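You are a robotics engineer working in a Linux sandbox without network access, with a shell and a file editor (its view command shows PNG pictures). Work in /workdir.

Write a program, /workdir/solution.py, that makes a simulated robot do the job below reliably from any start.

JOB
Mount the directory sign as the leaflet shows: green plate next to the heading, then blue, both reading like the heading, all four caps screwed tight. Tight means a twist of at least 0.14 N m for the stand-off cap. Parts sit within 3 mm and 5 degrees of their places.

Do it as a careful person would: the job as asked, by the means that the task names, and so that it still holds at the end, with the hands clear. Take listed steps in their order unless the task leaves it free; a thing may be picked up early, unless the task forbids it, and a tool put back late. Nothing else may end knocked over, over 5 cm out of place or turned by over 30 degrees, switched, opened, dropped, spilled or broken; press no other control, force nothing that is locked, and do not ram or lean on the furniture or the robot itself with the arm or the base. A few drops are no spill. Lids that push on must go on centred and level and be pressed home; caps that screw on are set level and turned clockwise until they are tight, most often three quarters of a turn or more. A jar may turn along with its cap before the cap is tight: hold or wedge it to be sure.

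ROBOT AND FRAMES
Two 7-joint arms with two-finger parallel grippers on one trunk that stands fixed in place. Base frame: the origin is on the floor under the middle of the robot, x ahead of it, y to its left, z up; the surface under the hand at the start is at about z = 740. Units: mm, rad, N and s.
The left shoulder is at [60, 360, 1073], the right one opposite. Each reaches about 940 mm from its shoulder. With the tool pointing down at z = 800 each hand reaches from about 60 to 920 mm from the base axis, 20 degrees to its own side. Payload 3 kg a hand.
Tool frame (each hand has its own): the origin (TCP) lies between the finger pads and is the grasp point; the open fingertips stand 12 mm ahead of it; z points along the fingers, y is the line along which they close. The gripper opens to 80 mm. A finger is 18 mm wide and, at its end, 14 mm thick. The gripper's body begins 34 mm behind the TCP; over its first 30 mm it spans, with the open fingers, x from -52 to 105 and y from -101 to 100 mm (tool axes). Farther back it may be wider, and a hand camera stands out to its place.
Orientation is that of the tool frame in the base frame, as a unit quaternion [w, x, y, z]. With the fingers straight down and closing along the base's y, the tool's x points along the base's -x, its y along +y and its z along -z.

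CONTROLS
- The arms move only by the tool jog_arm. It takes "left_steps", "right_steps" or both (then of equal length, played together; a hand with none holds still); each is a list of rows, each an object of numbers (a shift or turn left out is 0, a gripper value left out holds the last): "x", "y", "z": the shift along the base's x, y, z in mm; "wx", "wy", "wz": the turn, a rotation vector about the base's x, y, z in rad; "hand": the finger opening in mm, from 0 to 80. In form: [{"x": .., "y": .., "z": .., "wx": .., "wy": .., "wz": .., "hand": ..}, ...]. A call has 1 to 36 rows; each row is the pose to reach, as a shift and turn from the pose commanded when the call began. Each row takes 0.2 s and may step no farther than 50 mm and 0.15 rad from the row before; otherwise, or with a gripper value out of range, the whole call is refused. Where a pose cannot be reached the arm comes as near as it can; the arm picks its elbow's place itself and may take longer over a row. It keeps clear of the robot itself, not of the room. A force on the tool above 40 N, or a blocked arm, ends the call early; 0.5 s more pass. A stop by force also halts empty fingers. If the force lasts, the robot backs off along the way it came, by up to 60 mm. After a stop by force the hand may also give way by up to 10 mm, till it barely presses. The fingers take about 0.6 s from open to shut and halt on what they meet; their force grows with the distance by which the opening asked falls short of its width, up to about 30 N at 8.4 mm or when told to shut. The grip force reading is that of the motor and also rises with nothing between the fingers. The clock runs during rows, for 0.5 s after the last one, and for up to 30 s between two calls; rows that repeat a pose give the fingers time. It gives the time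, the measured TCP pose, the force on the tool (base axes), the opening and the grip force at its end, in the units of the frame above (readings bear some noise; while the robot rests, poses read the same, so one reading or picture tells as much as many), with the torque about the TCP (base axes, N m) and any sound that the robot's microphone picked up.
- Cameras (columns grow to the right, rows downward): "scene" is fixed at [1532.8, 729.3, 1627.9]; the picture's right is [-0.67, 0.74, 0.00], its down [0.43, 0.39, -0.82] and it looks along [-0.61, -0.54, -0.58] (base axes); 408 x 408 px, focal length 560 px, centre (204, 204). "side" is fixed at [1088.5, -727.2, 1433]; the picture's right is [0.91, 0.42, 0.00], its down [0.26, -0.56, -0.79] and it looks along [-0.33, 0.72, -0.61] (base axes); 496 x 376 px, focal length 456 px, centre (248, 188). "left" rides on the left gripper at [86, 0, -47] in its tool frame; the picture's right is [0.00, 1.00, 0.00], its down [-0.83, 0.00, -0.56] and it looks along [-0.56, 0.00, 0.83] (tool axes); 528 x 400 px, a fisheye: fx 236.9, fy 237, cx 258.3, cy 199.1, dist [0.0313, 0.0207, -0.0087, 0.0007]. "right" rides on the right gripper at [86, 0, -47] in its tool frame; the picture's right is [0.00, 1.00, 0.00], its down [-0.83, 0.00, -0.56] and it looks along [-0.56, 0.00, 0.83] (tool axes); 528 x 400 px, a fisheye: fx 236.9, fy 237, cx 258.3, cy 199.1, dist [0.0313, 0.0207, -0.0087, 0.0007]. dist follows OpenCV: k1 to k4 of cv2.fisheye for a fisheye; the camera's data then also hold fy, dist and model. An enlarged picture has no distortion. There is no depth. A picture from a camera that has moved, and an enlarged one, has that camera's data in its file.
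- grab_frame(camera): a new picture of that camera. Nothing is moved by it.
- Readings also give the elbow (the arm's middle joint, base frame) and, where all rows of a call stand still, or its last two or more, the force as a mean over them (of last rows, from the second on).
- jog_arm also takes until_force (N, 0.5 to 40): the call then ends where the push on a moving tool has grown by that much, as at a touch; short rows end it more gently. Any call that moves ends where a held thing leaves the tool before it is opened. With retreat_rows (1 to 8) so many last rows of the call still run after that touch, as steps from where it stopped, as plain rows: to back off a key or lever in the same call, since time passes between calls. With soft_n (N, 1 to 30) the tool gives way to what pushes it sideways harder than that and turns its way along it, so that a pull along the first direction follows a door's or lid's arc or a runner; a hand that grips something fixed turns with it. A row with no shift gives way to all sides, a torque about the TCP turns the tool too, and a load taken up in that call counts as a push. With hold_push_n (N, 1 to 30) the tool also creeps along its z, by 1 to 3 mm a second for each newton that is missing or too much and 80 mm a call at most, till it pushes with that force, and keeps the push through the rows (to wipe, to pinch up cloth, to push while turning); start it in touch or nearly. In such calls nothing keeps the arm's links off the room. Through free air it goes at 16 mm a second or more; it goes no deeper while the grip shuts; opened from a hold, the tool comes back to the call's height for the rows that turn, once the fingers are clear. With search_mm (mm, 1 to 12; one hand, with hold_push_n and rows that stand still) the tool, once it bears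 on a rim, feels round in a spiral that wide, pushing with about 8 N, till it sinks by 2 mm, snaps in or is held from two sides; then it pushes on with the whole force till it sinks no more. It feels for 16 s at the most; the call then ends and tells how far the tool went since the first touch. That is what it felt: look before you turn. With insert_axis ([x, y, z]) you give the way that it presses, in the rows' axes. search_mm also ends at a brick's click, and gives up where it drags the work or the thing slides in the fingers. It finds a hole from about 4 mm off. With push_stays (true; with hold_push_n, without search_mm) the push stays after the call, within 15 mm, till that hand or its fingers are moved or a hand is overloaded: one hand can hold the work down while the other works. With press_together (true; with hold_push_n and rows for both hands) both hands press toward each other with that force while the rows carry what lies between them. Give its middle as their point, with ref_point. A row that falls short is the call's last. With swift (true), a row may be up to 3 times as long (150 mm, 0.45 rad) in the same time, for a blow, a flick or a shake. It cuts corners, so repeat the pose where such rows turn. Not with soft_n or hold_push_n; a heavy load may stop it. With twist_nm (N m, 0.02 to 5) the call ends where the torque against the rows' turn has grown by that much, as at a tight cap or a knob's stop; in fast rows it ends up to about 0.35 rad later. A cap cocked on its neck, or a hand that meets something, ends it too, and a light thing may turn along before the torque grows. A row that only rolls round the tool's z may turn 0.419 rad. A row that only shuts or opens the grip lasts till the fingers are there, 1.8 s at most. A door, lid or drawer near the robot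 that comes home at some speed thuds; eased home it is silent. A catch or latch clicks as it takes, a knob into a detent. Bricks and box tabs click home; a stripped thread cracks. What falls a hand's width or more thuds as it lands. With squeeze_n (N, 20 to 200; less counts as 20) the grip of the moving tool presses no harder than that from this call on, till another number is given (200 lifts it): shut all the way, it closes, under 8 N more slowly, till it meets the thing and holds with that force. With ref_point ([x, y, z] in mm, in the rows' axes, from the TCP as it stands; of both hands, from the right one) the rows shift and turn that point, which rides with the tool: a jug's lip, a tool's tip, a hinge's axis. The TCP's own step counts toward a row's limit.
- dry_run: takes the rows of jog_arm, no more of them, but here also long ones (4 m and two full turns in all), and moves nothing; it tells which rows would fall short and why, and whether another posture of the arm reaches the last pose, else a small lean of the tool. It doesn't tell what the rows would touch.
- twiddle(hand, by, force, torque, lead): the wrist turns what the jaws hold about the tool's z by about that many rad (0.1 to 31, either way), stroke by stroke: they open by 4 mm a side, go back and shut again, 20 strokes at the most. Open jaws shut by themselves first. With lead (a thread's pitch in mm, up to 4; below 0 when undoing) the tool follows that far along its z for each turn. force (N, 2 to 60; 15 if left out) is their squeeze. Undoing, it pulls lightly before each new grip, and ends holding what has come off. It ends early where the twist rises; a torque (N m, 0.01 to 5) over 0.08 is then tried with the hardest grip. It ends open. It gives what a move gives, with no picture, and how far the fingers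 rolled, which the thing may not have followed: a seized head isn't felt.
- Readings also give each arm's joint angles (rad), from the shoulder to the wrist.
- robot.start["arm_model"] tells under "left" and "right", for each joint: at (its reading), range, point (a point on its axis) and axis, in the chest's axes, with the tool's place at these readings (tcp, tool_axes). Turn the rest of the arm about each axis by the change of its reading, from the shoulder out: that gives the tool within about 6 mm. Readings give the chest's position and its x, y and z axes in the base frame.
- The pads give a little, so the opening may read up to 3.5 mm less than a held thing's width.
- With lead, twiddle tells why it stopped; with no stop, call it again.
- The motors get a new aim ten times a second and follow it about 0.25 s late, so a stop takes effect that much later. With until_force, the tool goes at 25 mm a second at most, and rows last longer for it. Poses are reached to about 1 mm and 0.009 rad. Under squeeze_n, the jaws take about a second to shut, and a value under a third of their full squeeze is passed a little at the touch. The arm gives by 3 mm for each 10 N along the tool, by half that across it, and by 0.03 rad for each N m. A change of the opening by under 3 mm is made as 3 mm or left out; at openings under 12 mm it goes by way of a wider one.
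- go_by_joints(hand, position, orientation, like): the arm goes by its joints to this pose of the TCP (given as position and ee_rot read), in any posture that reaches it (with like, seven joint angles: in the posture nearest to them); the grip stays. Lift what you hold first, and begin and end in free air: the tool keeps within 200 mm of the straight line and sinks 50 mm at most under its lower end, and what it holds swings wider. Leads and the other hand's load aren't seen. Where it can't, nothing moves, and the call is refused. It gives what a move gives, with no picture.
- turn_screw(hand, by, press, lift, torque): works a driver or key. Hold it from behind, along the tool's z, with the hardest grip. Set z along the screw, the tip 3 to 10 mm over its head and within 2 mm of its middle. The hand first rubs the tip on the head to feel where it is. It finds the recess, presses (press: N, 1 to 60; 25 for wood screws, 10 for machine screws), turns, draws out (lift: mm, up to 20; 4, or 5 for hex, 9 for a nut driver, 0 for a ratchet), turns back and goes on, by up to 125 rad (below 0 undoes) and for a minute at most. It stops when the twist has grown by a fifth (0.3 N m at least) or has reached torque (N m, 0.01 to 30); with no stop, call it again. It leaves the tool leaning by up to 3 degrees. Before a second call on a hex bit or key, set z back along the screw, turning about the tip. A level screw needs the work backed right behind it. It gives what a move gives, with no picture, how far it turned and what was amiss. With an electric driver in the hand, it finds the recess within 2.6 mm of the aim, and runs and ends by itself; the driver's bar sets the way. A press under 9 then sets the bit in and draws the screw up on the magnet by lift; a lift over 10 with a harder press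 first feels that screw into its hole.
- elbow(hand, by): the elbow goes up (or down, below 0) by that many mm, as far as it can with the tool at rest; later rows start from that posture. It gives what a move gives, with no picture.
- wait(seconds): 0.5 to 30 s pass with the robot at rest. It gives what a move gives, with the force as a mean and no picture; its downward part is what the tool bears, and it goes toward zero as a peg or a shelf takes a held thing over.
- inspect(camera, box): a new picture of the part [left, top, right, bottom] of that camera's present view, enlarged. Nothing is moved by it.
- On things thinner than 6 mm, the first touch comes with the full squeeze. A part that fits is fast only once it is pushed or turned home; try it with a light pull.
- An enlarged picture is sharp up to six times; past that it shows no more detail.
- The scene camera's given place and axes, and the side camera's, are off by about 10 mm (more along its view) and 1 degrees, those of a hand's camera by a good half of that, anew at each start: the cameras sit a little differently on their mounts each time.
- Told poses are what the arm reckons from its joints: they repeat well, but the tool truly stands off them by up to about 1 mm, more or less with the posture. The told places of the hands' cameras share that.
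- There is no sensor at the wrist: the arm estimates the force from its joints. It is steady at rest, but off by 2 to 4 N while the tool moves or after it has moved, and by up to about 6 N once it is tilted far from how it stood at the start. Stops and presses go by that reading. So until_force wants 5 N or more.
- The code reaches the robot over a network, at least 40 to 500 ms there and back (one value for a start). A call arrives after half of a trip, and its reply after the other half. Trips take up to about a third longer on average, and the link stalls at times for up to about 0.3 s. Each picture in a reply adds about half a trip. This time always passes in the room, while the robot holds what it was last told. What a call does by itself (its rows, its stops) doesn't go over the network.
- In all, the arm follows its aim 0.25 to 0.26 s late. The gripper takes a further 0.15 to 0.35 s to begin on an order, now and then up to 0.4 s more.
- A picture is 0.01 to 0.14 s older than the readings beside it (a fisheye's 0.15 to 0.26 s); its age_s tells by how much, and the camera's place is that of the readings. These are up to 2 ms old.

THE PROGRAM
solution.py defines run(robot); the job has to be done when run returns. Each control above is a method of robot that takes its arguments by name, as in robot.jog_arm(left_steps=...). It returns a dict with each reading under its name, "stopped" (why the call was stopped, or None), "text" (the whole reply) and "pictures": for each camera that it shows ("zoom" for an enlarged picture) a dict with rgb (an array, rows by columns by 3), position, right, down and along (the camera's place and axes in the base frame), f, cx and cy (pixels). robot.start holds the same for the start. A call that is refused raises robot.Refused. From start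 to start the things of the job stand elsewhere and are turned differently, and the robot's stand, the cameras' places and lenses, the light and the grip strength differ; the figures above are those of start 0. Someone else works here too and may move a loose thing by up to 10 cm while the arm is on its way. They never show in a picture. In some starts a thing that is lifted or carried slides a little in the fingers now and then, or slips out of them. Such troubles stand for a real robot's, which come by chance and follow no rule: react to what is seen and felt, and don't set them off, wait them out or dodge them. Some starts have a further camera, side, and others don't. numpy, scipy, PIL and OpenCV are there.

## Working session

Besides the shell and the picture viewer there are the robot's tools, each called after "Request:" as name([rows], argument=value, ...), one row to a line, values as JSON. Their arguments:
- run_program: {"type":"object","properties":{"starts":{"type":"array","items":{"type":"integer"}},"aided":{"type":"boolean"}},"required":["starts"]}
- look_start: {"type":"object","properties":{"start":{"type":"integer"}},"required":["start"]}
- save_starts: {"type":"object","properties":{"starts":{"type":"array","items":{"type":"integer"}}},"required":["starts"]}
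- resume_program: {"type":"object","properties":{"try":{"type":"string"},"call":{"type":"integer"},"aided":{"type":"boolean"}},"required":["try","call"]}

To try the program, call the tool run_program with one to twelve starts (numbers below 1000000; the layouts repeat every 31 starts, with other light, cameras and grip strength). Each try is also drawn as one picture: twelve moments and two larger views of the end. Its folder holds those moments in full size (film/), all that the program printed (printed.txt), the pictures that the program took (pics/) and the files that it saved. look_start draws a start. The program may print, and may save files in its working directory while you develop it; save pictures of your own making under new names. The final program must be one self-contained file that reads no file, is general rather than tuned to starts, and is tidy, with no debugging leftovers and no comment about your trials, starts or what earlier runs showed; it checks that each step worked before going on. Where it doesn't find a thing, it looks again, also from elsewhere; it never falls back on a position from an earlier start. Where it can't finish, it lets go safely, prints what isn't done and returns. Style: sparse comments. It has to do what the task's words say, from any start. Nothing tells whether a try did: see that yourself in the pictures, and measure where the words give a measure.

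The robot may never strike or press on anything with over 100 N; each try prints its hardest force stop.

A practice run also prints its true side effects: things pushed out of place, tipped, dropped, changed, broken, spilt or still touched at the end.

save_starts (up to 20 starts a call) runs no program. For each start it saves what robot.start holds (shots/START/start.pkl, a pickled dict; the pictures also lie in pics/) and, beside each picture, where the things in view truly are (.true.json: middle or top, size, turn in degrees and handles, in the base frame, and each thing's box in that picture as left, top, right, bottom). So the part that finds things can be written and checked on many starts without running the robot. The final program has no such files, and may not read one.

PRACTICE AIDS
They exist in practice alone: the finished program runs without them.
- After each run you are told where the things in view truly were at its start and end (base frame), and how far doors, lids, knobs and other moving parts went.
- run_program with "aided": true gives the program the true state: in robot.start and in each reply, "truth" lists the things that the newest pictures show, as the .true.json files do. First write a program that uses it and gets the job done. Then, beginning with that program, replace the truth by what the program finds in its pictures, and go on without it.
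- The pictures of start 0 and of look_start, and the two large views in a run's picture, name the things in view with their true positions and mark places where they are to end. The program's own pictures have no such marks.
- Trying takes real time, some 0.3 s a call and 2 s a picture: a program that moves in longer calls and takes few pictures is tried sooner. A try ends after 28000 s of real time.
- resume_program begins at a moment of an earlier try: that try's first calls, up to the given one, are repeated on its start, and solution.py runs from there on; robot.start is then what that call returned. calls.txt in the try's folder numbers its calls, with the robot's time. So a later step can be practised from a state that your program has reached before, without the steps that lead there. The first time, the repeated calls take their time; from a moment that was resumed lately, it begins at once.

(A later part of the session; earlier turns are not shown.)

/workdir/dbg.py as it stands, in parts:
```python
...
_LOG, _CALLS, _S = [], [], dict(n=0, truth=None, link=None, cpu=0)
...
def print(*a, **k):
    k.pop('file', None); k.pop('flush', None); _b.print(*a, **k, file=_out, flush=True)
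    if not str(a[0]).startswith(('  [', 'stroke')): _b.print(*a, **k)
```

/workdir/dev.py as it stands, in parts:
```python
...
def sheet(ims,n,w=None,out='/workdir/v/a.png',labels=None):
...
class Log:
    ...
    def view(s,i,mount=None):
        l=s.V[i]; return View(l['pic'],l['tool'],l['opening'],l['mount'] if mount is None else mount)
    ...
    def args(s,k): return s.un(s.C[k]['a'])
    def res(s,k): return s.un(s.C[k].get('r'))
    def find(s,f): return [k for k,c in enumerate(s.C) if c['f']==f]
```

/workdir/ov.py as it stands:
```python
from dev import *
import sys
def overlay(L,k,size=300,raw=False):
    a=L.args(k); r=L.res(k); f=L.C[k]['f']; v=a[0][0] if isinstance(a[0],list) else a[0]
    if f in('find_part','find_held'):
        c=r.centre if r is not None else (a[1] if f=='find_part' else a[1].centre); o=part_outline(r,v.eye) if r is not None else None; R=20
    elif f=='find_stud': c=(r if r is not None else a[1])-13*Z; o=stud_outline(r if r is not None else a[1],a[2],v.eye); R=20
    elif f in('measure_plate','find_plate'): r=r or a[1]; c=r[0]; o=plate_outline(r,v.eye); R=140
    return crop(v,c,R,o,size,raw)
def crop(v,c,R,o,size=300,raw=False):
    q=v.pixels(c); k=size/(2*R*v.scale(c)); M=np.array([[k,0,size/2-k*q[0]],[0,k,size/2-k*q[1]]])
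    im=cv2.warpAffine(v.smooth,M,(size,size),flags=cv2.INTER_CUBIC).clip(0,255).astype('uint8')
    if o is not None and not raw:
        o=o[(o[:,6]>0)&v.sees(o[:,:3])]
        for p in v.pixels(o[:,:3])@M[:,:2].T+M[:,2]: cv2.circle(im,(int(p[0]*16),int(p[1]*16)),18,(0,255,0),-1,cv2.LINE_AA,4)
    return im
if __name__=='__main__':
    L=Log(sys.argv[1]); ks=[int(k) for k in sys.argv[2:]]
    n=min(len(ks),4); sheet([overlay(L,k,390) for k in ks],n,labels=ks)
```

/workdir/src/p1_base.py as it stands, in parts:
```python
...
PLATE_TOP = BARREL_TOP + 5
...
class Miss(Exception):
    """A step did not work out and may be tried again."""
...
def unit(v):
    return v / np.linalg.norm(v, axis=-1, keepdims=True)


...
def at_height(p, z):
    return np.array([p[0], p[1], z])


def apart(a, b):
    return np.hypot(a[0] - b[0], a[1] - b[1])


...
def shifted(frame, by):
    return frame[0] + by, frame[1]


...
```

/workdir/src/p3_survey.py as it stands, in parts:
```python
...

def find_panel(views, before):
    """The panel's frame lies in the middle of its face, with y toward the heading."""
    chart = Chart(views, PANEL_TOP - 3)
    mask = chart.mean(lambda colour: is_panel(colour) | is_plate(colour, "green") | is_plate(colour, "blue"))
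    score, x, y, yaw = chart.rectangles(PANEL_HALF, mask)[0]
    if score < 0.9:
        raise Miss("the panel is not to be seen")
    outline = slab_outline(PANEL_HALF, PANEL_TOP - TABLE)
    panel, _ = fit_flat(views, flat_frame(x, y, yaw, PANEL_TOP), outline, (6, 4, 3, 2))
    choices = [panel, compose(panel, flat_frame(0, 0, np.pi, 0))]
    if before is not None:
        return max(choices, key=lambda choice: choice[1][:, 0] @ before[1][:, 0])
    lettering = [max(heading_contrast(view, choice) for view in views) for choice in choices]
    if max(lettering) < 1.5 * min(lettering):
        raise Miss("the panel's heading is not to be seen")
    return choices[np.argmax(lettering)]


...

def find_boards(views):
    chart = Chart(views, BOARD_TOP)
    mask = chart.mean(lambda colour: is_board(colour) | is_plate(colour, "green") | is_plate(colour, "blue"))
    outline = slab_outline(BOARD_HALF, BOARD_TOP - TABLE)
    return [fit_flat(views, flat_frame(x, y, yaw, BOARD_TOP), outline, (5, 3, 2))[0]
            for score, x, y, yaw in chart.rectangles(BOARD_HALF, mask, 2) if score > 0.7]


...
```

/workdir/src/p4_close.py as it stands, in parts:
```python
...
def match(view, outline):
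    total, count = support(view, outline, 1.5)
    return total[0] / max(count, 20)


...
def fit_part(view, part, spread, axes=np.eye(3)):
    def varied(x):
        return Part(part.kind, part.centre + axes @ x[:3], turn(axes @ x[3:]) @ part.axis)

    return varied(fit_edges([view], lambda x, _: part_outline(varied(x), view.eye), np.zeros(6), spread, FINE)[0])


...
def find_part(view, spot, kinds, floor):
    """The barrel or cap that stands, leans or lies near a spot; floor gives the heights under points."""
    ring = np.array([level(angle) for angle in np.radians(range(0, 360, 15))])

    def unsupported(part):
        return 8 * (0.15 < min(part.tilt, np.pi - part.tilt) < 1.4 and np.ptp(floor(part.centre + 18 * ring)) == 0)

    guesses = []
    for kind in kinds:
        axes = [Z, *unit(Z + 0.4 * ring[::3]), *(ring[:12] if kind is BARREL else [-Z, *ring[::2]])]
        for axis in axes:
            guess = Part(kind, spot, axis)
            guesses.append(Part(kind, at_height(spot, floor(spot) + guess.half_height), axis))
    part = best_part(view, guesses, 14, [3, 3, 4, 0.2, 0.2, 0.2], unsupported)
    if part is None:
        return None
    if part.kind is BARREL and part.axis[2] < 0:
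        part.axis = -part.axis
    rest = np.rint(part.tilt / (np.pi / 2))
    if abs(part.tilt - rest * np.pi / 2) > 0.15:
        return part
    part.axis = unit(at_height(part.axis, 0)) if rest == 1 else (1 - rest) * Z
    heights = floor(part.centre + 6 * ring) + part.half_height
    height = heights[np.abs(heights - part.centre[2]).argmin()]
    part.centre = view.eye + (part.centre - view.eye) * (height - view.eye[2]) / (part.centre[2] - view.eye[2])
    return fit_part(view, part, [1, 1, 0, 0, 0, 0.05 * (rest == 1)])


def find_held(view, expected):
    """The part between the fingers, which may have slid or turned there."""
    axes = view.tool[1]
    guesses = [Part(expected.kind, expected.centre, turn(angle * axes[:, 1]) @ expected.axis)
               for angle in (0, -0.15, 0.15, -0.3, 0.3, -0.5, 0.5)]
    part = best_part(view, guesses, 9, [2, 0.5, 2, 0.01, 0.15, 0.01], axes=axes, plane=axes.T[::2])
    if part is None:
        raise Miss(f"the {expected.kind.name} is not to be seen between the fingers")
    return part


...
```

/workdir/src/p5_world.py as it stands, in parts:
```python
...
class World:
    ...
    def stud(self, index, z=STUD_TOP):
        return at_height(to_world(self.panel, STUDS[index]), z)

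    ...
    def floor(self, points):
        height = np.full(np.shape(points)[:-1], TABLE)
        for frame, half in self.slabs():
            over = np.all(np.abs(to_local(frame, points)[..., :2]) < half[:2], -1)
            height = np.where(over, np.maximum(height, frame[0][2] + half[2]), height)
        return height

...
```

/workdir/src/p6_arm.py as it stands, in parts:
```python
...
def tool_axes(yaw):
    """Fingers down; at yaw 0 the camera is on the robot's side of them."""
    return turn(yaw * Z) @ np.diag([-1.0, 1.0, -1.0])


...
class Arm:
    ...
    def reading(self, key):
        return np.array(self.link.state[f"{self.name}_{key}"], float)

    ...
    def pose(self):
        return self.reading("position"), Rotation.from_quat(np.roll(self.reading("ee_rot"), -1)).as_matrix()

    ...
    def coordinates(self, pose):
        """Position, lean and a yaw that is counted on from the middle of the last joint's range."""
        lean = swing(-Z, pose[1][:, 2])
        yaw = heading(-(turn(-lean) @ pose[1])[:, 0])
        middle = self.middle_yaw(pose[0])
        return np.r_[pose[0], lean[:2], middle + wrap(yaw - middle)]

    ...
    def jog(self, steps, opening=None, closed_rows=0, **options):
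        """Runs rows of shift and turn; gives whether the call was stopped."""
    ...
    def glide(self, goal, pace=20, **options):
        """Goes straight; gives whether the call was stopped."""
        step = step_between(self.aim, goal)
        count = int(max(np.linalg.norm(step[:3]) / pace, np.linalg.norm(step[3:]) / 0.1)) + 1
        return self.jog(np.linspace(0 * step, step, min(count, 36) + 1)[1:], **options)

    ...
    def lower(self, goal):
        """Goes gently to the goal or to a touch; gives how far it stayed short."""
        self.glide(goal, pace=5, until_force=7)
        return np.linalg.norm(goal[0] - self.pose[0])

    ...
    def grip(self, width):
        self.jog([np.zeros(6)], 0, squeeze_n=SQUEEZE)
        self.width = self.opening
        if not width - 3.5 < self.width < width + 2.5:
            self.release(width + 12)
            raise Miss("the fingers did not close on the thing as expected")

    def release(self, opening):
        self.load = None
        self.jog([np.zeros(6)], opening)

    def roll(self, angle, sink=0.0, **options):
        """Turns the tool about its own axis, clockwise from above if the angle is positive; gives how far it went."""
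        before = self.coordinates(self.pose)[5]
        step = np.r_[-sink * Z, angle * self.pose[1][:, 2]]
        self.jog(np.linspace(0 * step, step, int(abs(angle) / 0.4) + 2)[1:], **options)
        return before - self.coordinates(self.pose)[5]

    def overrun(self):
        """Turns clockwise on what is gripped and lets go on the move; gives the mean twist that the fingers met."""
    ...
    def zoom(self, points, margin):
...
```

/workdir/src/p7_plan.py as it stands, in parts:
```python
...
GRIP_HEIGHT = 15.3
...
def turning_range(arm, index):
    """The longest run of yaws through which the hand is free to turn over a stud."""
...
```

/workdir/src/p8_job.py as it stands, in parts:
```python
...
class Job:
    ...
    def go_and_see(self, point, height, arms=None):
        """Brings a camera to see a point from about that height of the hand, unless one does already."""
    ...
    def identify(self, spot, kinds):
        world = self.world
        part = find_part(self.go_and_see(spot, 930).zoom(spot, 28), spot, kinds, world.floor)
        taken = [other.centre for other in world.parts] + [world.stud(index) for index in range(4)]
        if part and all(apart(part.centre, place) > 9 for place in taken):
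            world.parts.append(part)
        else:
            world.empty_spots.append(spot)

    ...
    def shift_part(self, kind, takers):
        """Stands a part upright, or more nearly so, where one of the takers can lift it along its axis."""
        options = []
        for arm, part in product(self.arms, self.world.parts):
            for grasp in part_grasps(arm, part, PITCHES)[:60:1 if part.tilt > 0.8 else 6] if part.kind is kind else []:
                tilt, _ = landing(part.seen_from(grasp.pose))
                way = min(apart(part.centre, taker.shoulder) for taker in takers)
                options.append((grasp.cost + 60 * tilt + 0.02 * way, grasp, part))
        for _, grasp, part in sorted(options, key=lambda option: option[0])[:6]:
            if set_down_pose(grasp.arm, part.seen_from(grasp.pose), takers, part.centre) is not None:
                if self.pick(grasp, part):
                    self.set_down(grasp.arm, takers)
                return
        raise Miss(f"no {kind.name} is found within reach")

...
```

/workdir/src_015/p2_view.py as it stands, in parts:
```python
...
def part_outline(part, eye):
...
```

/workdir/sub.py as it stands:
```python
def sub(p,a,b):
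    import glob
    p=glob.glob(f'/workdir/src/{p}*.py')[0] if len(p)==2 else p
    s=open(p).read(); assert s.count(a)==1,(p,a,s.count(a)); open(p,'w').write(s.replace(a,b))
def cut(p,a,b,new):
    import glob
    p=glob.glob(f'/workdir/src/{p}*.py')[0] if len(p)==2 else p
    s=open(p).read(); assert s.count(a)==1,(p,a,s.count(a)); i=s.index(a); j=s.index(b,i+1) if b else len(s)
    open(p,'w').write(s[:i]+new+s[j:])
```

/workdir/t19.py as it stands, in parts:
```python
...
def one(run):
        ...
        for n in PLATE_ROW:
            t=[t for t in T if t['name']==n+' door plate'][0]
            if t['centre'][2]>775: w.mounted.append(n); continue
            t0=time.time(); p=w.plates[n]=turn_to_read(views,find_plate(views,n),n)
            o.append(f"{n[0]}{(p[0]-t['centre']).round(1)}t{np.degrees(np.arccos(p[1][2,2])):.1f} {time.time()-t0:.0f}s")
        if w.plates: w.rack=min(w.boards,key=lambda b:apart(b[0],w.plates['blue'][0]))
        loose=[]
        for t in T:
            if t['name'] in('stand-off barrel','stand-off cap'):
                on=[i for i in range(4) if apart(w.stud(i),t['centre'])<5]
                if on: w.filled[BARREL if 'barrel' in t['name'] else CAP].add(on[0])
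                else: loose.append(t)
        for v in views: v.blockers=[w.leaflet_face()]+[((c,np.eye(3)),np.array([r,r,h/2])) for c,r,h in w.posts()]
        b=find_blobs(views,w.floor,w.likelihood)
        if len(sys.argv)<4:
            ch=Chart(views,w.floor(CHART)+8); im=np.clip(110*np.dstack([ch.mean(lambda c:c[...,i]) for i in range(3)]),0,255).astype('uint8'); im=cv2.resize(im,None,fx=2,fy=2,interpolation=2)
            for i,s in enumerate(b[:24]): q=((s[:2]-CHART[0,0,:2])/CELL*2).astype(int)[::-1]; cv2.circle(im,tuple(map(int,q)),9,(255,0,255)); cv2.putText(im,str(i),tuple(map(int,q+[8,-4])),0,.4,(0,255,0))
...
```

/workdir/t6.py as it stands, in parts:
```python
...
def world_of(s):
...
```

View /workdir/v/a.png

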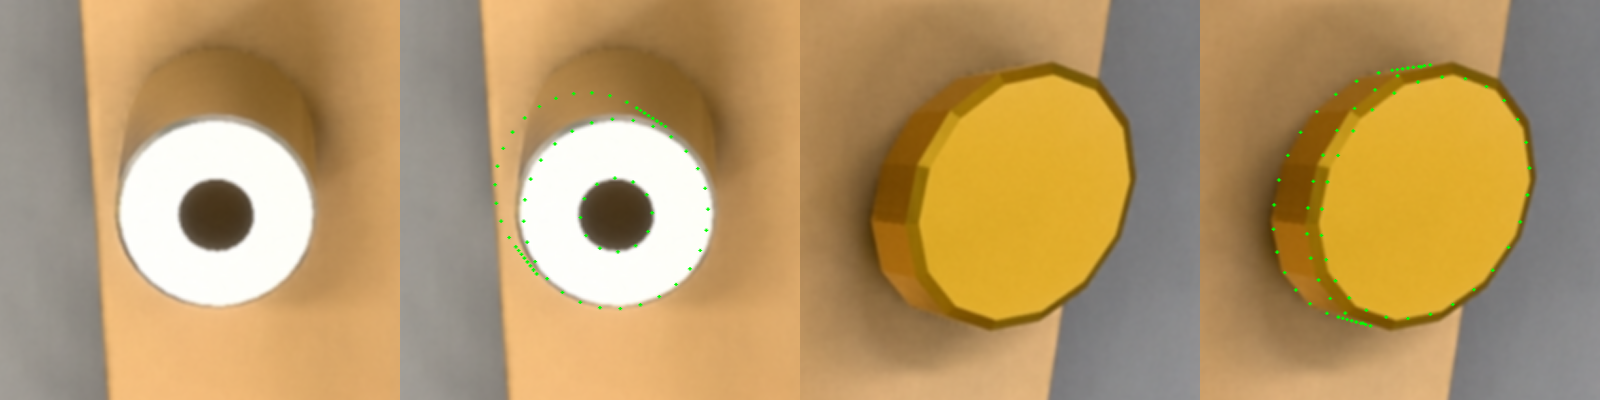

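```bash
cd /workdir && python3 - <<'E'
from sub import *
cut('p4','    def unsupported(part):','    guesses = []','''    def lowest_floor(part):
        return floor(part.centre - part.kind.radius * np.sign(part.axis[2]) * unit(Z - part.axis * part.axis[2] + 1e-6))

    def leans(part):
        return abs(part.tilt - np.rint(part.tilt / (np.pi / 2)) * np.pi / 2) > 0.15

    def unsupported(part):
        under = floor(part.centre + np.vstack([ring, 0.3 * ring]) * (part.kind.radius + 3))
        gap = np.abs(part.centre[2] - part.half_height - under).min()
        return np.clip(gap - 2.5, 0, 8) + 8 * (leans(part) and under.max() <= lowest_floor(part))

''')
cut('p4','    rest = np.rint(part.tilt','def find_held','''    spread = [1, 1, 0, 0.03, 0.03, 0.03]
    if leans(part):
        heights = np.array([lowest_floor(part)])
    else:
        quarters = np.rint(part.tilt / (np.pi / 2))
        part.axis = unit(at_height(part.axis, 0)) if quarters == 1 else (1 - quarters) * Z
        heights, spread[3:] = floor(part.centre + 6 * ring), (0, 0, 0.05 * (quarters == 1))
    height = heights[np.abs(heights + part.half_height - part.centre[2]).argmin()] + part.half_height
    part.centre = view.eye + (part.centre - view.eye) * (height - view.eye[2]) / (part.centre[2] - view.eye[2])
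    return fit_part(view, part, spread)


''')
sub('p4','''        return floor(part.centre - part.kind.radius * np.sign(part.axis[2]) * unit(Z - part.axis * part.axis[2] + 1e-6))''','''        end = part.centre - np.sign(part.axis[2]) * part.axis * part.kind.height / 2
        return floor(end - part.kind.radius * unit(Z - part.axis * part.axis[2] + 1e-6))''')
sub('p8','''        raise Miss(f"no {kind.name} is found within reach")''','''        self.world.parts = [part for part in self.world.parts if part.kind is not kind]
        raise Miss(f"no {kind.name} is found within reach")''')
sub('p8','self.go_and_see(spot, 930).zoom(spot, 28)','self.go_and_see(spot, 885 + 45 * (self.surveys % 2)).zoom(spot, 28)')
E
cat > t11.py <<'E'
from ov import *
from t6 import world_of
from multiprocessing import Pool
def one(name):
    L=Log(name); w,_=world_of(int(name.split('start')[1])%31); out=[]
    for k in L.find('find_part'):
        a=L.args(k); r0=L.res(k); w.boards=L.res(max(j for j in L.find('find_boards') if j<k)); w.panel=L.res(max(j for j in L.find('find_panel') if j<k)); w.plates={}
        r=find_part(a[0],a[1],a[2],w.floor)
        f=lambda r:r and f'{r.kind.name} {r.centre} {np.degrees(r.tilt):.0f} m{match(a[0],part_outline(r,a[0].eye)):.2f}'
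        T=[t for t in L.V[L.C[k]['a'][0][1]]['truth'] or [] if t['name'] in('stand-off cap','stand-off barrel')]
        t=min(T,key=lambda t:apart(t['centre'],a[1]),default=None)
        if (r is None)!=(r0 is None) or r and (np.linalg.norm(r.centre-r0.centre)>1 or r.kind is not r0.kind or r.tilt>0): out.append(f"{name} {k} {f(r0)} -> {f(r)} | {t and (t['centre'],t['tilt'])}")
    return '\n'.join(out)
for o in Pool(2).imap(one,sys.argv[1:]): print(o,flush=True)
E
OMP_NUM_THREADS=1 python3 t11.py 016_start0 016_start2 016_start3 016_start4 015_start0 015_start1 | sed 's/  */ /g'
cat > x_tight.py <<'E'
class _End(Exception): pass
_t0 = Job.tighten
def _cap(arm):
    return min((t for t in _S['truth'] if t['name'] == 'stand-off cap'), key=lambda t: apart(t['centre'], arm.pose[0]))['yaw']
def _tighten(self, index):
    _t0(self, index)
    arm = self.active; yaws = turning_range(arm, index); rec = []
    start = self.world.stud(index, PLATE_TOP + GRIP_HEIGHT), tool_axes(yaws[-1] - 1.2)
    arm.glide(shifted(start, 20 * Z)); arm.lower(start)
    def note(tag): rec.append((tag, np.degrees(arm.coordinates(arm.pose)[5]), _cap(arm), float(arm.reading('torque')[2]), arm.opening, float(arm.reading('grip_force'))))
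    for rep in range(4):
        arm.glide((start[0], tool_axes(yaws[-1] - 1.2 + 0.13 * rep))); note('open'); arm.grip(22); note('shut')
        arm.roll(-0.8); note('undone'); arm.release(32); arm.roll(0.1); arm.grip(22); note('shut')
        for i in range(46): arm.roll(0.035); note(f'f{rep}')
        arm.release(32); note('open')
    for rep in range(8):
        arm.glide((start[0], tool_axes(yaws[-1] - 0.3 - 0.066 * rep))); note('open'); arm.grip(22); note('shut')
        arm.roll(0.15); note('short'); arm.release(32); arm.roll(-0.15); arm.grip(22); note('shut')
        if rep % 2: arm.overrun(); note('overrun')
        else: arm.jog(np.outer(np.linspace(0.08, 1.2, 15), np.r_[0 * Z, arm.pose[1][:, 2]]), 32, 10); note('sweep')
    _pk.dump(rec, open('rec.pkl', 'wb'))
    raise _End
Job.tighten = _tighten
E
./mk d x_tight.py
```

```text
016_start0 11 barrel [631.51 138.89 749.5 ] 90 m0.70 -> barrel [631.51 138.89 749.5 ] 90 m0.70 | ([632.0, 139.0, 749.0], 90)
016_start0 19 barrel [762.36 150.38 752.79] 22 m0.74 -> barrel [762.38 150.41 752.79] 22 m0.75 | ([763.0, 151.0, 753.0], 21)
016_start0 29 barrel [762.63 151.08 752.28] 21 m0.81 -> barrel [762.61 151.37 752.77] 21 m0.79 | ([763.0, 151.0, 753.0], 21)
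016_start0 32 barrel [631.98 140.73 749.5 ] 90 m0.79 -> barrel [631.98 140.73 749.5 ] 90 m0.79 | ([632.0, 139.0, 749.0], 90)
016_start2 31 barrel [585.92 171.63 749.78] 16 m0.83 -> barrel [581.36 173.58 756. ] 0 m0.80 | ([583.0, 173.0, 756.0], 0)

016_start4 16 cap [853.46 320.38 751.05] 26 m0.79 -> cap [853.47 320.39 751.04] 26 m0.79 | ([856.0, 321.0, 751.0], 25)
016_start4 55 cap [854.66 321.3 751.34] 24 m0.93 -> cap [854.32 321.25 750.8 ] 24 m0.95 | ([856.0, 321.0, 751.0], 25)
015_start0 20 barrel [632.42 140.38 749.3 ] 90 m0.70 -> barrel [632.54 140.45 749.5 ] 90 m0.70 | ([632.0, 139.0, 749.0], 90)
015_start0 22 cap [854.47 269.68 747. ] 0 m0.95 -> cap [853.42 269.51 747. ] 0 m0.79 | ([854.0, 269.0, 747.0], 0)
015_start0 26 barrel [760.25 151.36 755.64] 19 m0.80 -> barrel [761.79 151.04 752.53] 21 m0.83 | ([763.0, 151.0, 753.0], 21)
015_start0 36 barrel [762.69 151.7 752.91] 21 m0.80 -> barrel [762.68 151.62 752.77] 21 m0.81 | ([763.0, 151.0, 753.0], 21)
015_start0 39 barrel [631.67 139.47 749.3 ] 90 m0.76 -> barrel [631.83 139.9 749.5 ] 90 m0.79 | ([632.0, 139.0, 749.0], 90)
015_start0 95 cap [727.93 220.39 747.78] 176 m0.85 -> cap [726.02 219.94 753. ] 180 m0.92 | ([772.0, 222.0, 793.0], 0)
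015_start0 100 cap [727.16 220.77 748.52] 177 m0.85 -> cap [725.42 220.27 753. ] 180 m0.93 | ([772.0, 222.0, 793.0], 0)
015_start0 105 cap [727.28 220.04 748.42] 177 m0.85 -> cap [725.53 219.53 753. ] 180 m0.92 | ([772.0, 222.0, 793.0], 0)
015_start1 27 barrel [ 808.07 -324.02 756.14] 18 m0.81 -> barrel [ 809.75 -323.89 752.52] 19 m0.84 | ([810.0, -324.0, 753.0], 22)
015_start1 52 barrel [993.36 176.87 749.3 ] 90 m0.57 -> barrel [992.68 176.99 749.5 ] 90 m0.59 | ([653.0, 98.0, 767.0], 0)
015_start1 76 barrel [ 808.19 -324.01 756.25] 18 m0.81 -> barrel [ 809.93 -323.89 752.51] 19 m0.85 | ([810.0, -324.0, 753.0], 22)
015_start1 77 barrel [ 809.2 -324.06 753.51] 22 m0.84 -> barrel [ 809.79 -323.85 752.83] 22 m0.86 | ([810.0, -324.0, 753.0], 22)
015_start1 89 cap [ 412.07 -225.32 745.05] 179 m0.47 -> cap [ 412.08 -224.41 747. ] 0 m0.77 | ([412.0, -226.0, 747.0], 0)
015_start1 96 cap [ 504.93 -182.04 750.85] 90 m0.62 -> cap [ 504.95 -182.49 750.85] 90 m0.63 | ([505.0, -183.0, 751.0], 87)
015_start1 109 cap [ 505.12 -182.9 750.85] 90 m0.46 -> cap [ 505.06 -181.84 750.85] 90 m0.61 | ([505.0, -183.0, 751.0], 87)
015_start1 118 cap [ 505.35 -181.77 750.85] 90 m0.24 -> cap [ 505.43 -183.74 750.85] 90 m0.59 | ([505.0, -183.0, 751.0], 87)
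1906 solution.py
```

```bash
cd /workdir && cat > t20.py <<'E'
from ov import *
from t6 import world_of
ims=[];lab=[]
w,_=world_of(1); w.plates={}
for run,k in (('015_start1',52),('015_start1',96),('015_start1',109),('015_start1',118),('015_start1',119),('015_start1',120)):
    L=Log(run); a=L.args(k); v=a[0]
    r=find_part(a[0],a[1],a[2],w.floor) if L.C[k]['f']=='find_part' else L.res(k)
    c=r.centre if r else a[1].centre if isinstance(a[1],Part) else a[1]
    print(k,L.C[k]['f'],v.eye,r and (r.centre,r.axis))
    ims+=[crop(v,c,20,r and part_outline(r,v.eye),260,raw) for raw in(True,False)]
sheet(ims[::2]+ims[1::2],6)
E
python3 t20.py
```

```text
52 find_part [728.6  217.79 948.57] (array([992.68, 176.99, 749.5 ]), array([ 0.02, -1.  ,  0.  ]))
96 find_part [ 414.61 -197.47  953.06] (array([ 504.95, -182.49,  750.85]), array([ 0.05, -1.  ,  0.  ]))
109 find_part [ 414.4  -196.88  953.25] (array([ 505.06, -181.84,  750.85]), array([-0.05,  1.  ,  0.  ]))
118 find_part [ 514.74 -281.75  821.6 ] (array([ 505.43, -183.74,  750.85]), array([ 0.04, -1.  ,  0.  ]))Traceback (most recent call last):
  File "/workdir/t20.py", line 8, in <module>
    c=r.centre if r else a[1].centre if isinstance(a[1],Part) else a[1]
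      ^^^^^^^^
AttributeError: 'tuple' object has no attribute 'centre'
```

View /workdir/v/a.png

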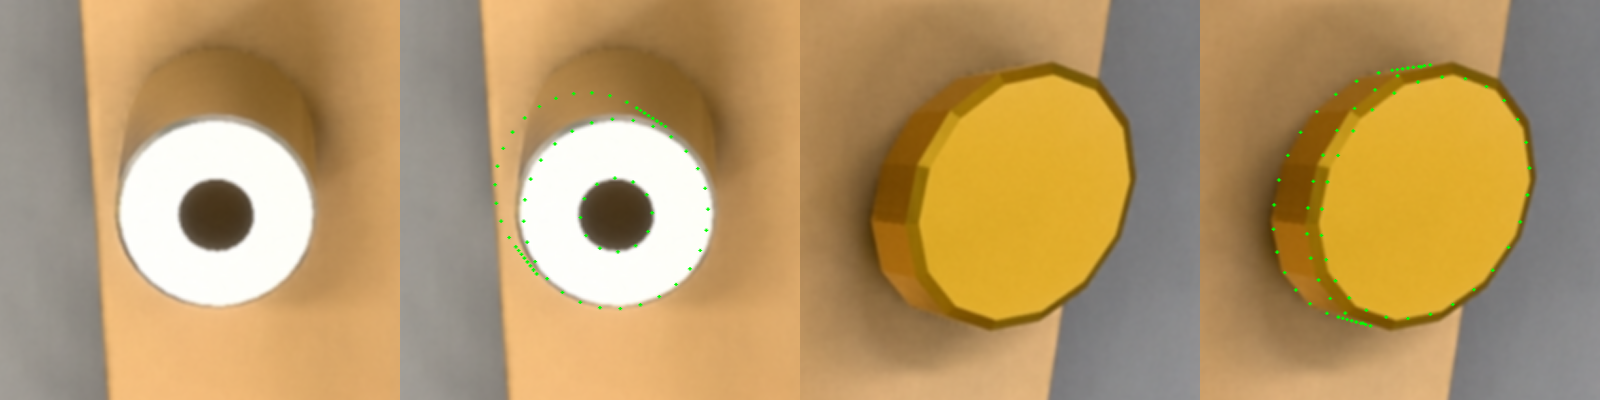

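Request:
run_program(starts=[2], aided=true)

```text
start 2: the program ran to its end; ended at 696 s after 569 calls; force stops 0; side effects: none; picture: runs/017_start2/film.png
truly, at the start (base frame, mm): directory panel middle [673.0, -14.0, 764.0], turned 95.0 degrees; stand-off barrel middle [566.0, 283.0, 756.0], turned -45.0 degrees; stand-off barrel middle [642.0, 227.0, 756.0], turned 162.0 degrees; stand-off barrel middle [713.0, 251.0, 756.0], turned 119.0 degrees; stand-off barrel middle [533.0, 334.0, 756.0], turned -80.0 degrees; green door plate middle [651.0, -281.0, 760.0], turned -180.0 degrees; blue door plate middle [652.0, -377.0, 760.0], turned -180.0 degrees; stand-off cap middle [917.0, 169.0, 747.0], turned 158.0 degrees; stand-off cap middle [873.0, 268.0, 747.0], turned 142.0 degrees; stand-off cap middle [691.0, 177.0, 753.0], turned 24.0 degrees; stand-off cap middle [669.0, 314.0, 753.0], turned 37.0 degrees; directory leaflet middle [382.0, -34.0, 873.0], turned 88.0 degrees; stand-off board middle [650.0, 285.0, 743.0], turned 90.0 degrees; plate board middle [652.0, -329.0, 749.0], turned 90.0 degrees
truly, at the end (base frame, mm): directory panel middle [673.0, -13.0, 764.0], turned 95.0 degrees; stand-off barrel middle [741.0, -114.0, 767.0], turned -21.0 degrees; stand-off barrel middle [665.0, -123.0, 767.0], turned 165.0 degrees; stand-off barrel middle [721.0, 100.0, 767.0], turned 124.0 degrees; stand-off barrel middle [645.0, 93.0, 767.0], turned -78.0 degrees; green door plate middle [655.0, -15.0, 779.0], turned 96.0 degrees; blue door plate middle [731.0, -8.0, 779.0], turned 95.0 degrees; stand-off cap middle [917.0, 169.0, 747.0], turned 158.0 degrees; stand-off cap middle [873.0, 268.0, 747.0], turned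 142.0 degrees; stand-off cap middle [741.0, -115.0, 789.0], turned 30.0 degrees; stand-off cap middle [669.0, 314.0, 753.0], turned 37.0 degrees; plate board middle [652.0, -329.0, 749.0], turned 90.0 degrees; directory leaflet middle [382.0, -34.0, 873.0], turned 88.0 degrees; stand-off board middle [650.0, 285.0, 743.0], turned 90.0 degrees
Traceback (most recent call last):
  File "solution.py", line 1876, in run
    try: _run(robot)
         ~~~~^^^^^^^
  File "solution.py", line 1785, in run
    job.run()
    ~~~~~~~^^
  File "solution.py", line 1772, in run
    self.attempt("screwing on a cap", lambda: self.mount_cap(index),
    ~~~~~~~~~~~~^^^^^^^^^^^^^^^^^^^^^^^^^^^^^^^^^^^^^^^^^^^^^^^^^^^^
  File "solution.py", line 1751, in attempt
    action()
    ~~~~~~^^
  File "solution.py", line 1772, in <lambda>
    self.attempt("screwing on a cap", lambda: self.mount_cap(index),
                                              ~~~~~~~~~~~~~~^^^^^^^
  File "solution.py", line 1685, in mount_cap
    self.tighten(index)
    ~~~~~~~~~~~~^^^^^^^
  File "solution.py", line 1905, in _tighten
    raise _End
<run_path>._End
```

```bash
cd /workdir && wc -l src/*.py && cat src/p1_base.py src/p2_view.py
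```

```text
  184 src/p1_base.py
  216 src/p2_view.py
  225 src/p3_survey.py
  138 src/p4_close.py
  147 src/p5_world.py
  258 src/p6_arm.py
  186 src/p7_plan.py
  439 src/p8_job.py
 1793 total
"""Mounts the directory sign in the leaflet's order: barrels, green plate, blue plate, caps.

Units are mm, rad, N and s, in the robot's base frame. A frame is a pair (origin, axes).
"""
from contextlib import suppress
from dataclasses import dataclass
from itertools import groupby, product

import cv2
import numpy as np
from scipy.optimize import least_squares
from scipy.spatial.transform import Rotation

X, Y, Z = np.eye(3)

TABLE = 740.0
BOARD_TOP = TABLE + 6
RAIL_TOP = TABLE + 18
PANEL_TOP = TABLE + 16.8
BARREL_TOP = PANEL_TOP + 20
PLATE_TOP = BARREL_TOP + 5
STUD_TOP = PANEL_TOP + 32

BOARD_HALF = np.array([150.0, 125.0])
RAIL_SPAN, RAIL_HALF = 80.0, np.array([5.0, 92.0])
PANEL_HALF = np.array([140.0, 98.0])
PLATE_HALF = np.array([125.0, 27.0, 2.5])
RULE_ROW, RULE_HALF = 58.0, np.array([125.0, 1.2])
STUD_SPAN, STUD_RADIUS = 108.0, 3.0
PLATE_ROW = {"green": 18.0, "blue": -58.0}
ARROW_SIDE = {"green": 1, "blue": -1}
STUDS = [np.array([side * STUD_SPAN, row, 0]) for row in PLATE_ROW.values() for side in (-1, 1)]
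LEAFLET_HALF, LEAFLET_HEIGHT, LEAFLET_LEAN, LEAFLET_DEPTH = 210.0, 265.0, 135.0, 193.0


@dataclass(frozen=True)
class Kind:
    name: str
    radius: float
    height: float
    bevels: tuple
    bore: float


BARREL = Kind("barrel", 9.5, 20.0, (0.5, 0.5), 3.5)
CAP = Kind("cap", 10.85, 14.0, (0.5, 1.05), 3.2)


class Miss(Exception):
    """A step did not work out and may be tried again."""


class Unreachable(Miss):
    """A move was not begun, for lack of reach or room."""


class Stuck(Exception):
    """A step did not work out in several tries."""


def unit(v):
    return v / np.linalg.norm(v, axis=-1, keepdims=True)


def turn(rotvec):
    return cv2.Rodrigues(np.asarray(rotvec, float))[0]


def rotvec(R):
    return Rotation.from_matrix(R).as_rotvec()


def swing(a, b):
    """The shortest turn that takes the direction a to b."""
    normal = np.cross(a, b)
    sine = np.linalg.norm(normal)
    return normal / sine * np.arctan2(sine, a @ b) if sine > 1e-9 else np.pi * X * (a @ b < 0)


def wrap(angle):
    return (angle + np.pi) % (2 * np.pi) - np.pi


def heading(v):
    return np.arctan2(v[1], v[0])


def level(angle):
    return np.array([np.cos(angle), np.sin(angle), 0.0])


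def at_height(p, z):
    return np.array([p[0], p[1], z])


def apart(a, b):
    return np.hypot(a[0] - b[0], a[1] - b[1])


def flat_frame(x, y, yaw, z):
    return np.array([x, y, z], float), turn(yaw * Z)


def to_world(frame, points):
    return frame[0] + np.asarray(points) @ frame[1].T


def to_local(frame, points):
    return (np.asarray(points) - frame[0]) @ frame[1]


def compose(frame, inner):
    return to_world(frame, inner[0]), frame[1] @ inner[1]


def relative(frame, outer):
    return to_local(frame, outer[0]), frame[1].T @ outer[1]


def shifted(frame, by):
    return frame[0] + by, frame[1]


def nudged(frame, x):
    """The frame after a shift x[:3] and a turn x[3:6], both along its own axes."""
    return compose(frame, (x[:3], turn(x[3:6])))


def step_between(a, b):
    """The shift and turn, in the base's axes, from one frame to another."""
    return np.r_[b[0] - a[0], rotvec(b[1] @ a[1].T)]


def stepped(frame, step):
    return frame[0] + step[:3], turn(step[3:]) @ frame[1]


def mismatch(a, b, lever=100):
    return np.linalg.norm(step_between(a, b) * [1, 1, 1, lever, lever, lever])


def grid(*axes):
    return np.stack(np.meshgrid(*axes, indexing="ij"), -1).reshape(-1, len(axes)).astype(float)


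def corners(half):
    return grid(*[(-h, h) for h in half])


def crosses_box(eye, points, low, high):
    """Whether the lines of sight from eye to the points pass through a box."""
    ray = points - eye
    ray = np.where(np.abs(ray) < 1e-9, 1e-9, ray)
    a, b = (np.asarray(low) - eye) / ray, (np.asarray(high) - eye) / ray
    enter, leave = np.minimum(a, b).max(-1), np.maximum(a, b).min(-1)
    return (enter < leave) & (enter < 1) & (leave > 0)


@dataclass(eq=False)
class Part:
    """A barrel or cap; a cap's axis points from its bore to its closed top."""
    kind: Kind
    centre: np.ndarray
    axis: np.ndarray

    @property
    def tilt(self):
        return np.arccos(np.clip(self.axis[2], -1, 1))

    @property
    def foot(self):
        return self.centre - self.axis * self.kind.height / 2

    @property
    def half_height(self):
        return self.kind.height / 2 * abs(self.axis[2]) + self.kind.radius * np.sin(self.tilt)

    def placed(self, frame):
        return Part(self.kind, to_world(frame, self.centre), frame[1] @ self.axis)

    def seen_from(self, frame):
        return Part(self.kind, to_local(frame, self.centre), self.axis @ frame[1])


# ---------------------------------------------------------------- pictures and edge fitting

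class Camera:
    """A hand camera at one moment; mount is how it sits off its told place, in its own axes."""

    def __init__(self, picture, told, tool, opening, mount):
        self.focal = np.array([picture["f"], picture.get("fy", picture["f"])])
        self.middle = np.array([picture["cx"], picture["cy"]]) - 0.5
        self.dist = picture["dist"] if picture.get("model") == "fisheye" else None
        self.size = np.array(picture["rgb"].shape[1::-1])
        self.told, self.tool, self.opening = told, tool, opening
        self.blockers = []
        self.correct(mount)

    def correct(self, mount):
        self.eye, self.axes = nudged(self.told, mount)

    def pixels(self, points):
        return project((points - self.eye) @ self.axes, self.focal, self.dist) + self.middle

    def scale(self, point):
        return self.focal[0] / max((point - self.eye) @ self.axes[:, 2], 1)

    def sees(self, points, border=3):
        q = self.pixels(points)
        seen = np.all((q > border) & (q < self.size - 1 - border), -1)
        if self.dist is not None:
            seen &= np.linalg.norm(q - self.middle, axis=-1) < 1.1 * self.focal[0]
        eye, local = to_local(self.tool, self.eye), to_local(self.tool, points)
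        local[..., 1] = np.abs(local[..., 1])
        gap = self.opening / 2
        for low, high in (([-10, gap - 0.7, -14], [10, gap + 16, 13]),
                          ([-13, gap + 3, -40], [13, gap + 32, -10]),
                          ([-55, -110, -120], [34, 110, -33])):
            seen &= ~crosses_box(eye * [1, 0, 1], local, low, high)
        for frame, half in self.blockers:
            seen &= ~crosses_box(to_local(frame, self.eye), to_local(frame, points), -half, half)
        return seen


class View(Camera):
    def __init__(self, picture, tool, opening, mount):
        super().__init__(picture, told_frame(picture), tool, opening, mount)
        self.smooth = cv2.GaussianBlur(picture["rgb"].astype(np.float32), (0, 0), 0.8)
        self.fields = {}

    def colours(self, points):
        return sample(self.smooth, self.pixels(points))

    def field(self, blur):
        if blur not in self.fields:
            self.fields[blur] = edge_field(self.smooth, blur)
        return self.fields[blur]


def told_frame(picture):
    u, _, vt = np.linalg.svd([picture[key] for key in ("right", "down", "along")])
    return np.array(picture["position"], float), (u @ vt).T


def edge_field(image, blur):
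    """Edge direction as a doubled angle, with a length that levels off at 1 for clear edges."""
    soft = cv2.GaussianBlur(image, (0, 0), blur)
    gx, gy = (cv2.Sobel(soft, -1, *order) * (blur + 0.5) / 8 for order in ((1, 0), (0, 1)))
    xx, yy, xy = (gx * gx).sum(2), (gy * gy).sum(2), (gx * gy).sum(2)
    return np.dstack([xx - yy, 2 * xy]) / (xx + yy + 30)[..., None]


def project(rays, focal, dist):
    if dist is None:
        return focal * rays[..., :2] / np.maximum(rays[..., 2:], 1e-3)
    off = np.maximum(np.linalg.norm(rays[..., :2], axis=-1, keepdims=True), 1e-9)
    angle = np.minimum(np.arctan2(off, rays[..., 2:]), 1.7)
    return focal * rays[..., :2] / off * angle * (1 + sum(k * angle ** (2 * i + 2) for i, k in enumerate(dist)))


def sample(image, pixels):
    flat = np.clip(pixels, -2, 4000).reshape(-1, 2).astype(np.float32)
    rows = np.resize(flat, (len(flat) // 1024 + 1, 1024, 2))
    values = cv2.remap(image, rows, None, cv2.INTER_LINEAR, borderMode=cv2.BORDER_REPLICATE)
    return values.reshape(rows.size // 2, -1)[:len(flat)].reshape(*pixels.shape[:-1], -1)


# An outline is an array of rows [point, tangent, weight]; hidden edges have the weight 0.

def segment(a, b, count, weight=1.0):
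    points = a + (b - a) * (np.arange(count)[:, None] + 0.5) / count
    return np.c_[points, np.tile(np.r_[unit(b - a), weight], (count, 1))]


def arc(centre, u, v, radius, start, end, count, weight=1.0):
    a = start + (end - start) * (np.arange(count)[:, None] + 0.5) / count
    return np.c_[centre + radius * (np.cos(a) * u + np.sin(a) * v), np.cos(a) * v - np.sin(a) * u,
                 np.full(count, weight)]


def facing(eye, point, axis, radius):
    """Axes across a cylinder, the first toward the eye, and the half angle of its visible side."""
    toward = eye - point - axis * ((eye - point) @ axis) + 1e-6
    u = unit(toward)
    return u, np.cross(axis, u), np.arccos(min(radius / np.linalg.norm(toward), 0.999))


def flanks(foot, top, u, v, radius, half, count, weight=1.0):
    sides = (radius * (np.cos(half) * u + side * np.sin(half) * v) for side in (-1, 1))
    return [segment(foot + side, top + side, count, weight * (half > 0.5)) for side in sides]


def part_outline(part, eye):
    kind, axis = part.kind, part.axis
    u, v, half = facing(eye, part.centre, axis, kind.radius)
    ends = [part.centre + side * axis * (kind.height / 2 - bevel) for side, bevel in zip((-1, 1), kind.bevels)]
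    rows = flanks(*ends, u, v, kind.radius, half, 8)
    for side, end, bevel in zip((-1, 1), ends, kind.bevels):
        face = part.centre + side * axis * kind.height / 2
        shown = side * (unit(eye - face) @ axis) > 0.12
        rows.append(arc(end, u, v, kind.radius, -half, half, 14, float(half > 0.5 and (not shown or bevel > 0.7))))
        rows.append(arc(face, u, v, kind.radius - bevel, 0, 2 * np.pi, 28, float(shown)))
        rows.append(arc(face, u, v, kind.bore, 0, 2 * np.pi, 12, float(shown and (side < 0 or kind is BARREL))))
    return np.vstack(rows)


def stud_outline(tip, floor, eye):
    u, v, half = facing(eye, tip, Z, STUD_RADIUS)
    foot = at_height(tip, tip[2] - STUD_TOP + floor)
    return np.vstack(flanks(foot, tip - Z, u, v, STUD_RADIUS, half, 10)
                     + [arc(foot, u, v, STUD_RADIUS, -1.2, 1.2, 6, float(floor == PANEL_TOP and half > 1)),
                        arc(tip, u, v, STUD_RADIUS - 1, 0, 2 * np.pi, 14)])


def rule_outline(panel):
    rows = []
    for side in (-1, 1):
        row = RULE_ROW + side * RULE_HALF[1]
        rows.append(segment(*to_world(panel, [[-RULE_HALF[0], row, 0], [RULE_HALF[0], row, 0]]), 30))
        end = side * RULE_HALF[0]
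        rows.append(segment(*to_world(panel, [[end, RULE_ROW - 0.4, 0], [end, RULE_ROW + 0.4, 0]]), 3))
    return np.vstack(rows)


def rim_outline(frame, half, eye, count, sign=1):
    """The silhouette of a slab seen from above; frame lies in its middle."""
    rows, local = [], to_local(frame, eye)
    for a, b in ((0, 1), (1, 0)):
        for side in (-1, 1):
            ends = np.zeros((2, 3))
            ends[:, a], ends[:, b] = side * half[a], (half[b] - 5) * np.array([-1, 1])
            ends[:, 2] = half[2] * (-1 if side * local[a] > half[a] else 1)
            rows.append(segment(*to_world(frame, ends), int(count * half[b] / half[0]) + 2))
    return np.vstack(rows)


def plate_outline(plate, eye):
    holes = to_world(plate, [[side * STUD_SPAN, 0, PLATE_HALF[2]] for side in (-1, 1)])
    return np.vstack([rim_outline(plate, PLATE_HALF, eye, 50)]
                     + [arc(hole, *plate[1].T[:2], 4.0, 0, 2 * np.pi, 24) for hole in holes])


def normals(view, outline):
    q = view.pixels(outline[:, :3])
    along = unit(view.pixels(outline[:, :3] + 0.1 * outline[:, 3:6]) - q + 1e-12)
    return q, along[:, ::-1] * [-1, 1]


def support(view, outline, blur, shifts=np.zeros((1, 3))):
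    """For each shift of the outline, its summed agreement with the picture's edges; and the points' count."""
    outline = outline[(outline[:, 6] > 0) & view.sees(outline[:, :3])]
    if not len(outline):
        return np.zeros(len(shifts)), 0
    n = normals(view, outline)[1]
    doubled = np.c_[n[:, 0] ** 2 - n[:, 1] ** 2, 2 * n[:, 0] * n[:, 1]]
    found = sample(view.field(blur), view.pixels(outline[:, :3] + shifts[:, None]))
    return (found * doubled).sum((1, 2)), len(outline)


def nearest_edges(view, outline, reach):
    q, n = normals(view, outline)
    steps = np.arange(-reach - 1, reach + 1.01, 0.5)
    lines = q[:, None] + steps[:, None] * n[:, None]
    profile = sum(sample(view.smooth, lines + k * (n[:, ::-1] * [1, -1])[:, None]) for k in (-1.2, 0, 1.2)) / 3
    slope = np.linalg.norm(profile[:, 2:] - profile[:, :-2], axis=2)
    before, here, after, steps = slope[:, :-2], slope[:, 1:-1], slope[:, 2:], steps[2:-2]
    merit = (here >= before) * (here >= after) * here / (here + 10) * np.exp(-0.5 * (steps / reach) ** 2)
    best = np.arange(len(q)), merit.argmax(1)
    a, b, c = before[best], here[best], after[best]
    offset = steps[best[1]] + np.clip(0.25 * (a - c) / np.minimum(a - 2 * b + c, -1e-6), -0.5, 0.5)
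    weight = outline[:, 6] * view.sees(outline[:, :3], reach + 2)
    return q + offset[:, None] * n, n, weight * (merit[best] > 0) * (b > 2) * b / (b + 10), weight


def fit_edges(views, model, guess, spread, reaches):
    """Fits the parameters of model(x, view) to the edges; also gives the share of the outline that was found."""
    x, spread = np.array(guess, float), np.array(spread, float)
    free = np.flatnonzero(spread)
    for reach in reaches:
        matches = [nearest_edges(view, model(x, view), reach) for view in views]
        weight, visible = (np.concatenate([m[i] for m in matches]) for i in (2, 3))

        def residuals(y):
            return np.concatenate([((view.pixels(model(y, view)[:, :3]) - m[0]) * m[1]).sum(1)
                                   for view, m in zip(views, matches)])

        error = residuals(x)
        jacobian = np.stack([(residuals(x + 1e-3 * spread * (np.arange(len(x)) == i)) - error) * 1e3
                             for i in free], 1)
        weight = weight * (np.abs(jacobian).max(1) < 3e3)
        step, drift = np.zeros(len(free)), (x - guess)[free] / spread[free]
        for _ in range(6):
            w = weight / (1 + ((error + jacobian @ step) / (0.3 * reach)) ** 2)
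            step = -np.linalg.solve(jacobian.T @ (jacobian * w[:, None]) + np.eye(len(free)),
                                    jacobian.T @ (w * error) + drift)
        x[free] += step * spread[free]
    found = (weight > 0.25) & (np.abs(residuals(x)) < 0.6 * reaches[-1])
    return x, found.sum() / max(visible.sum(), 12)
```

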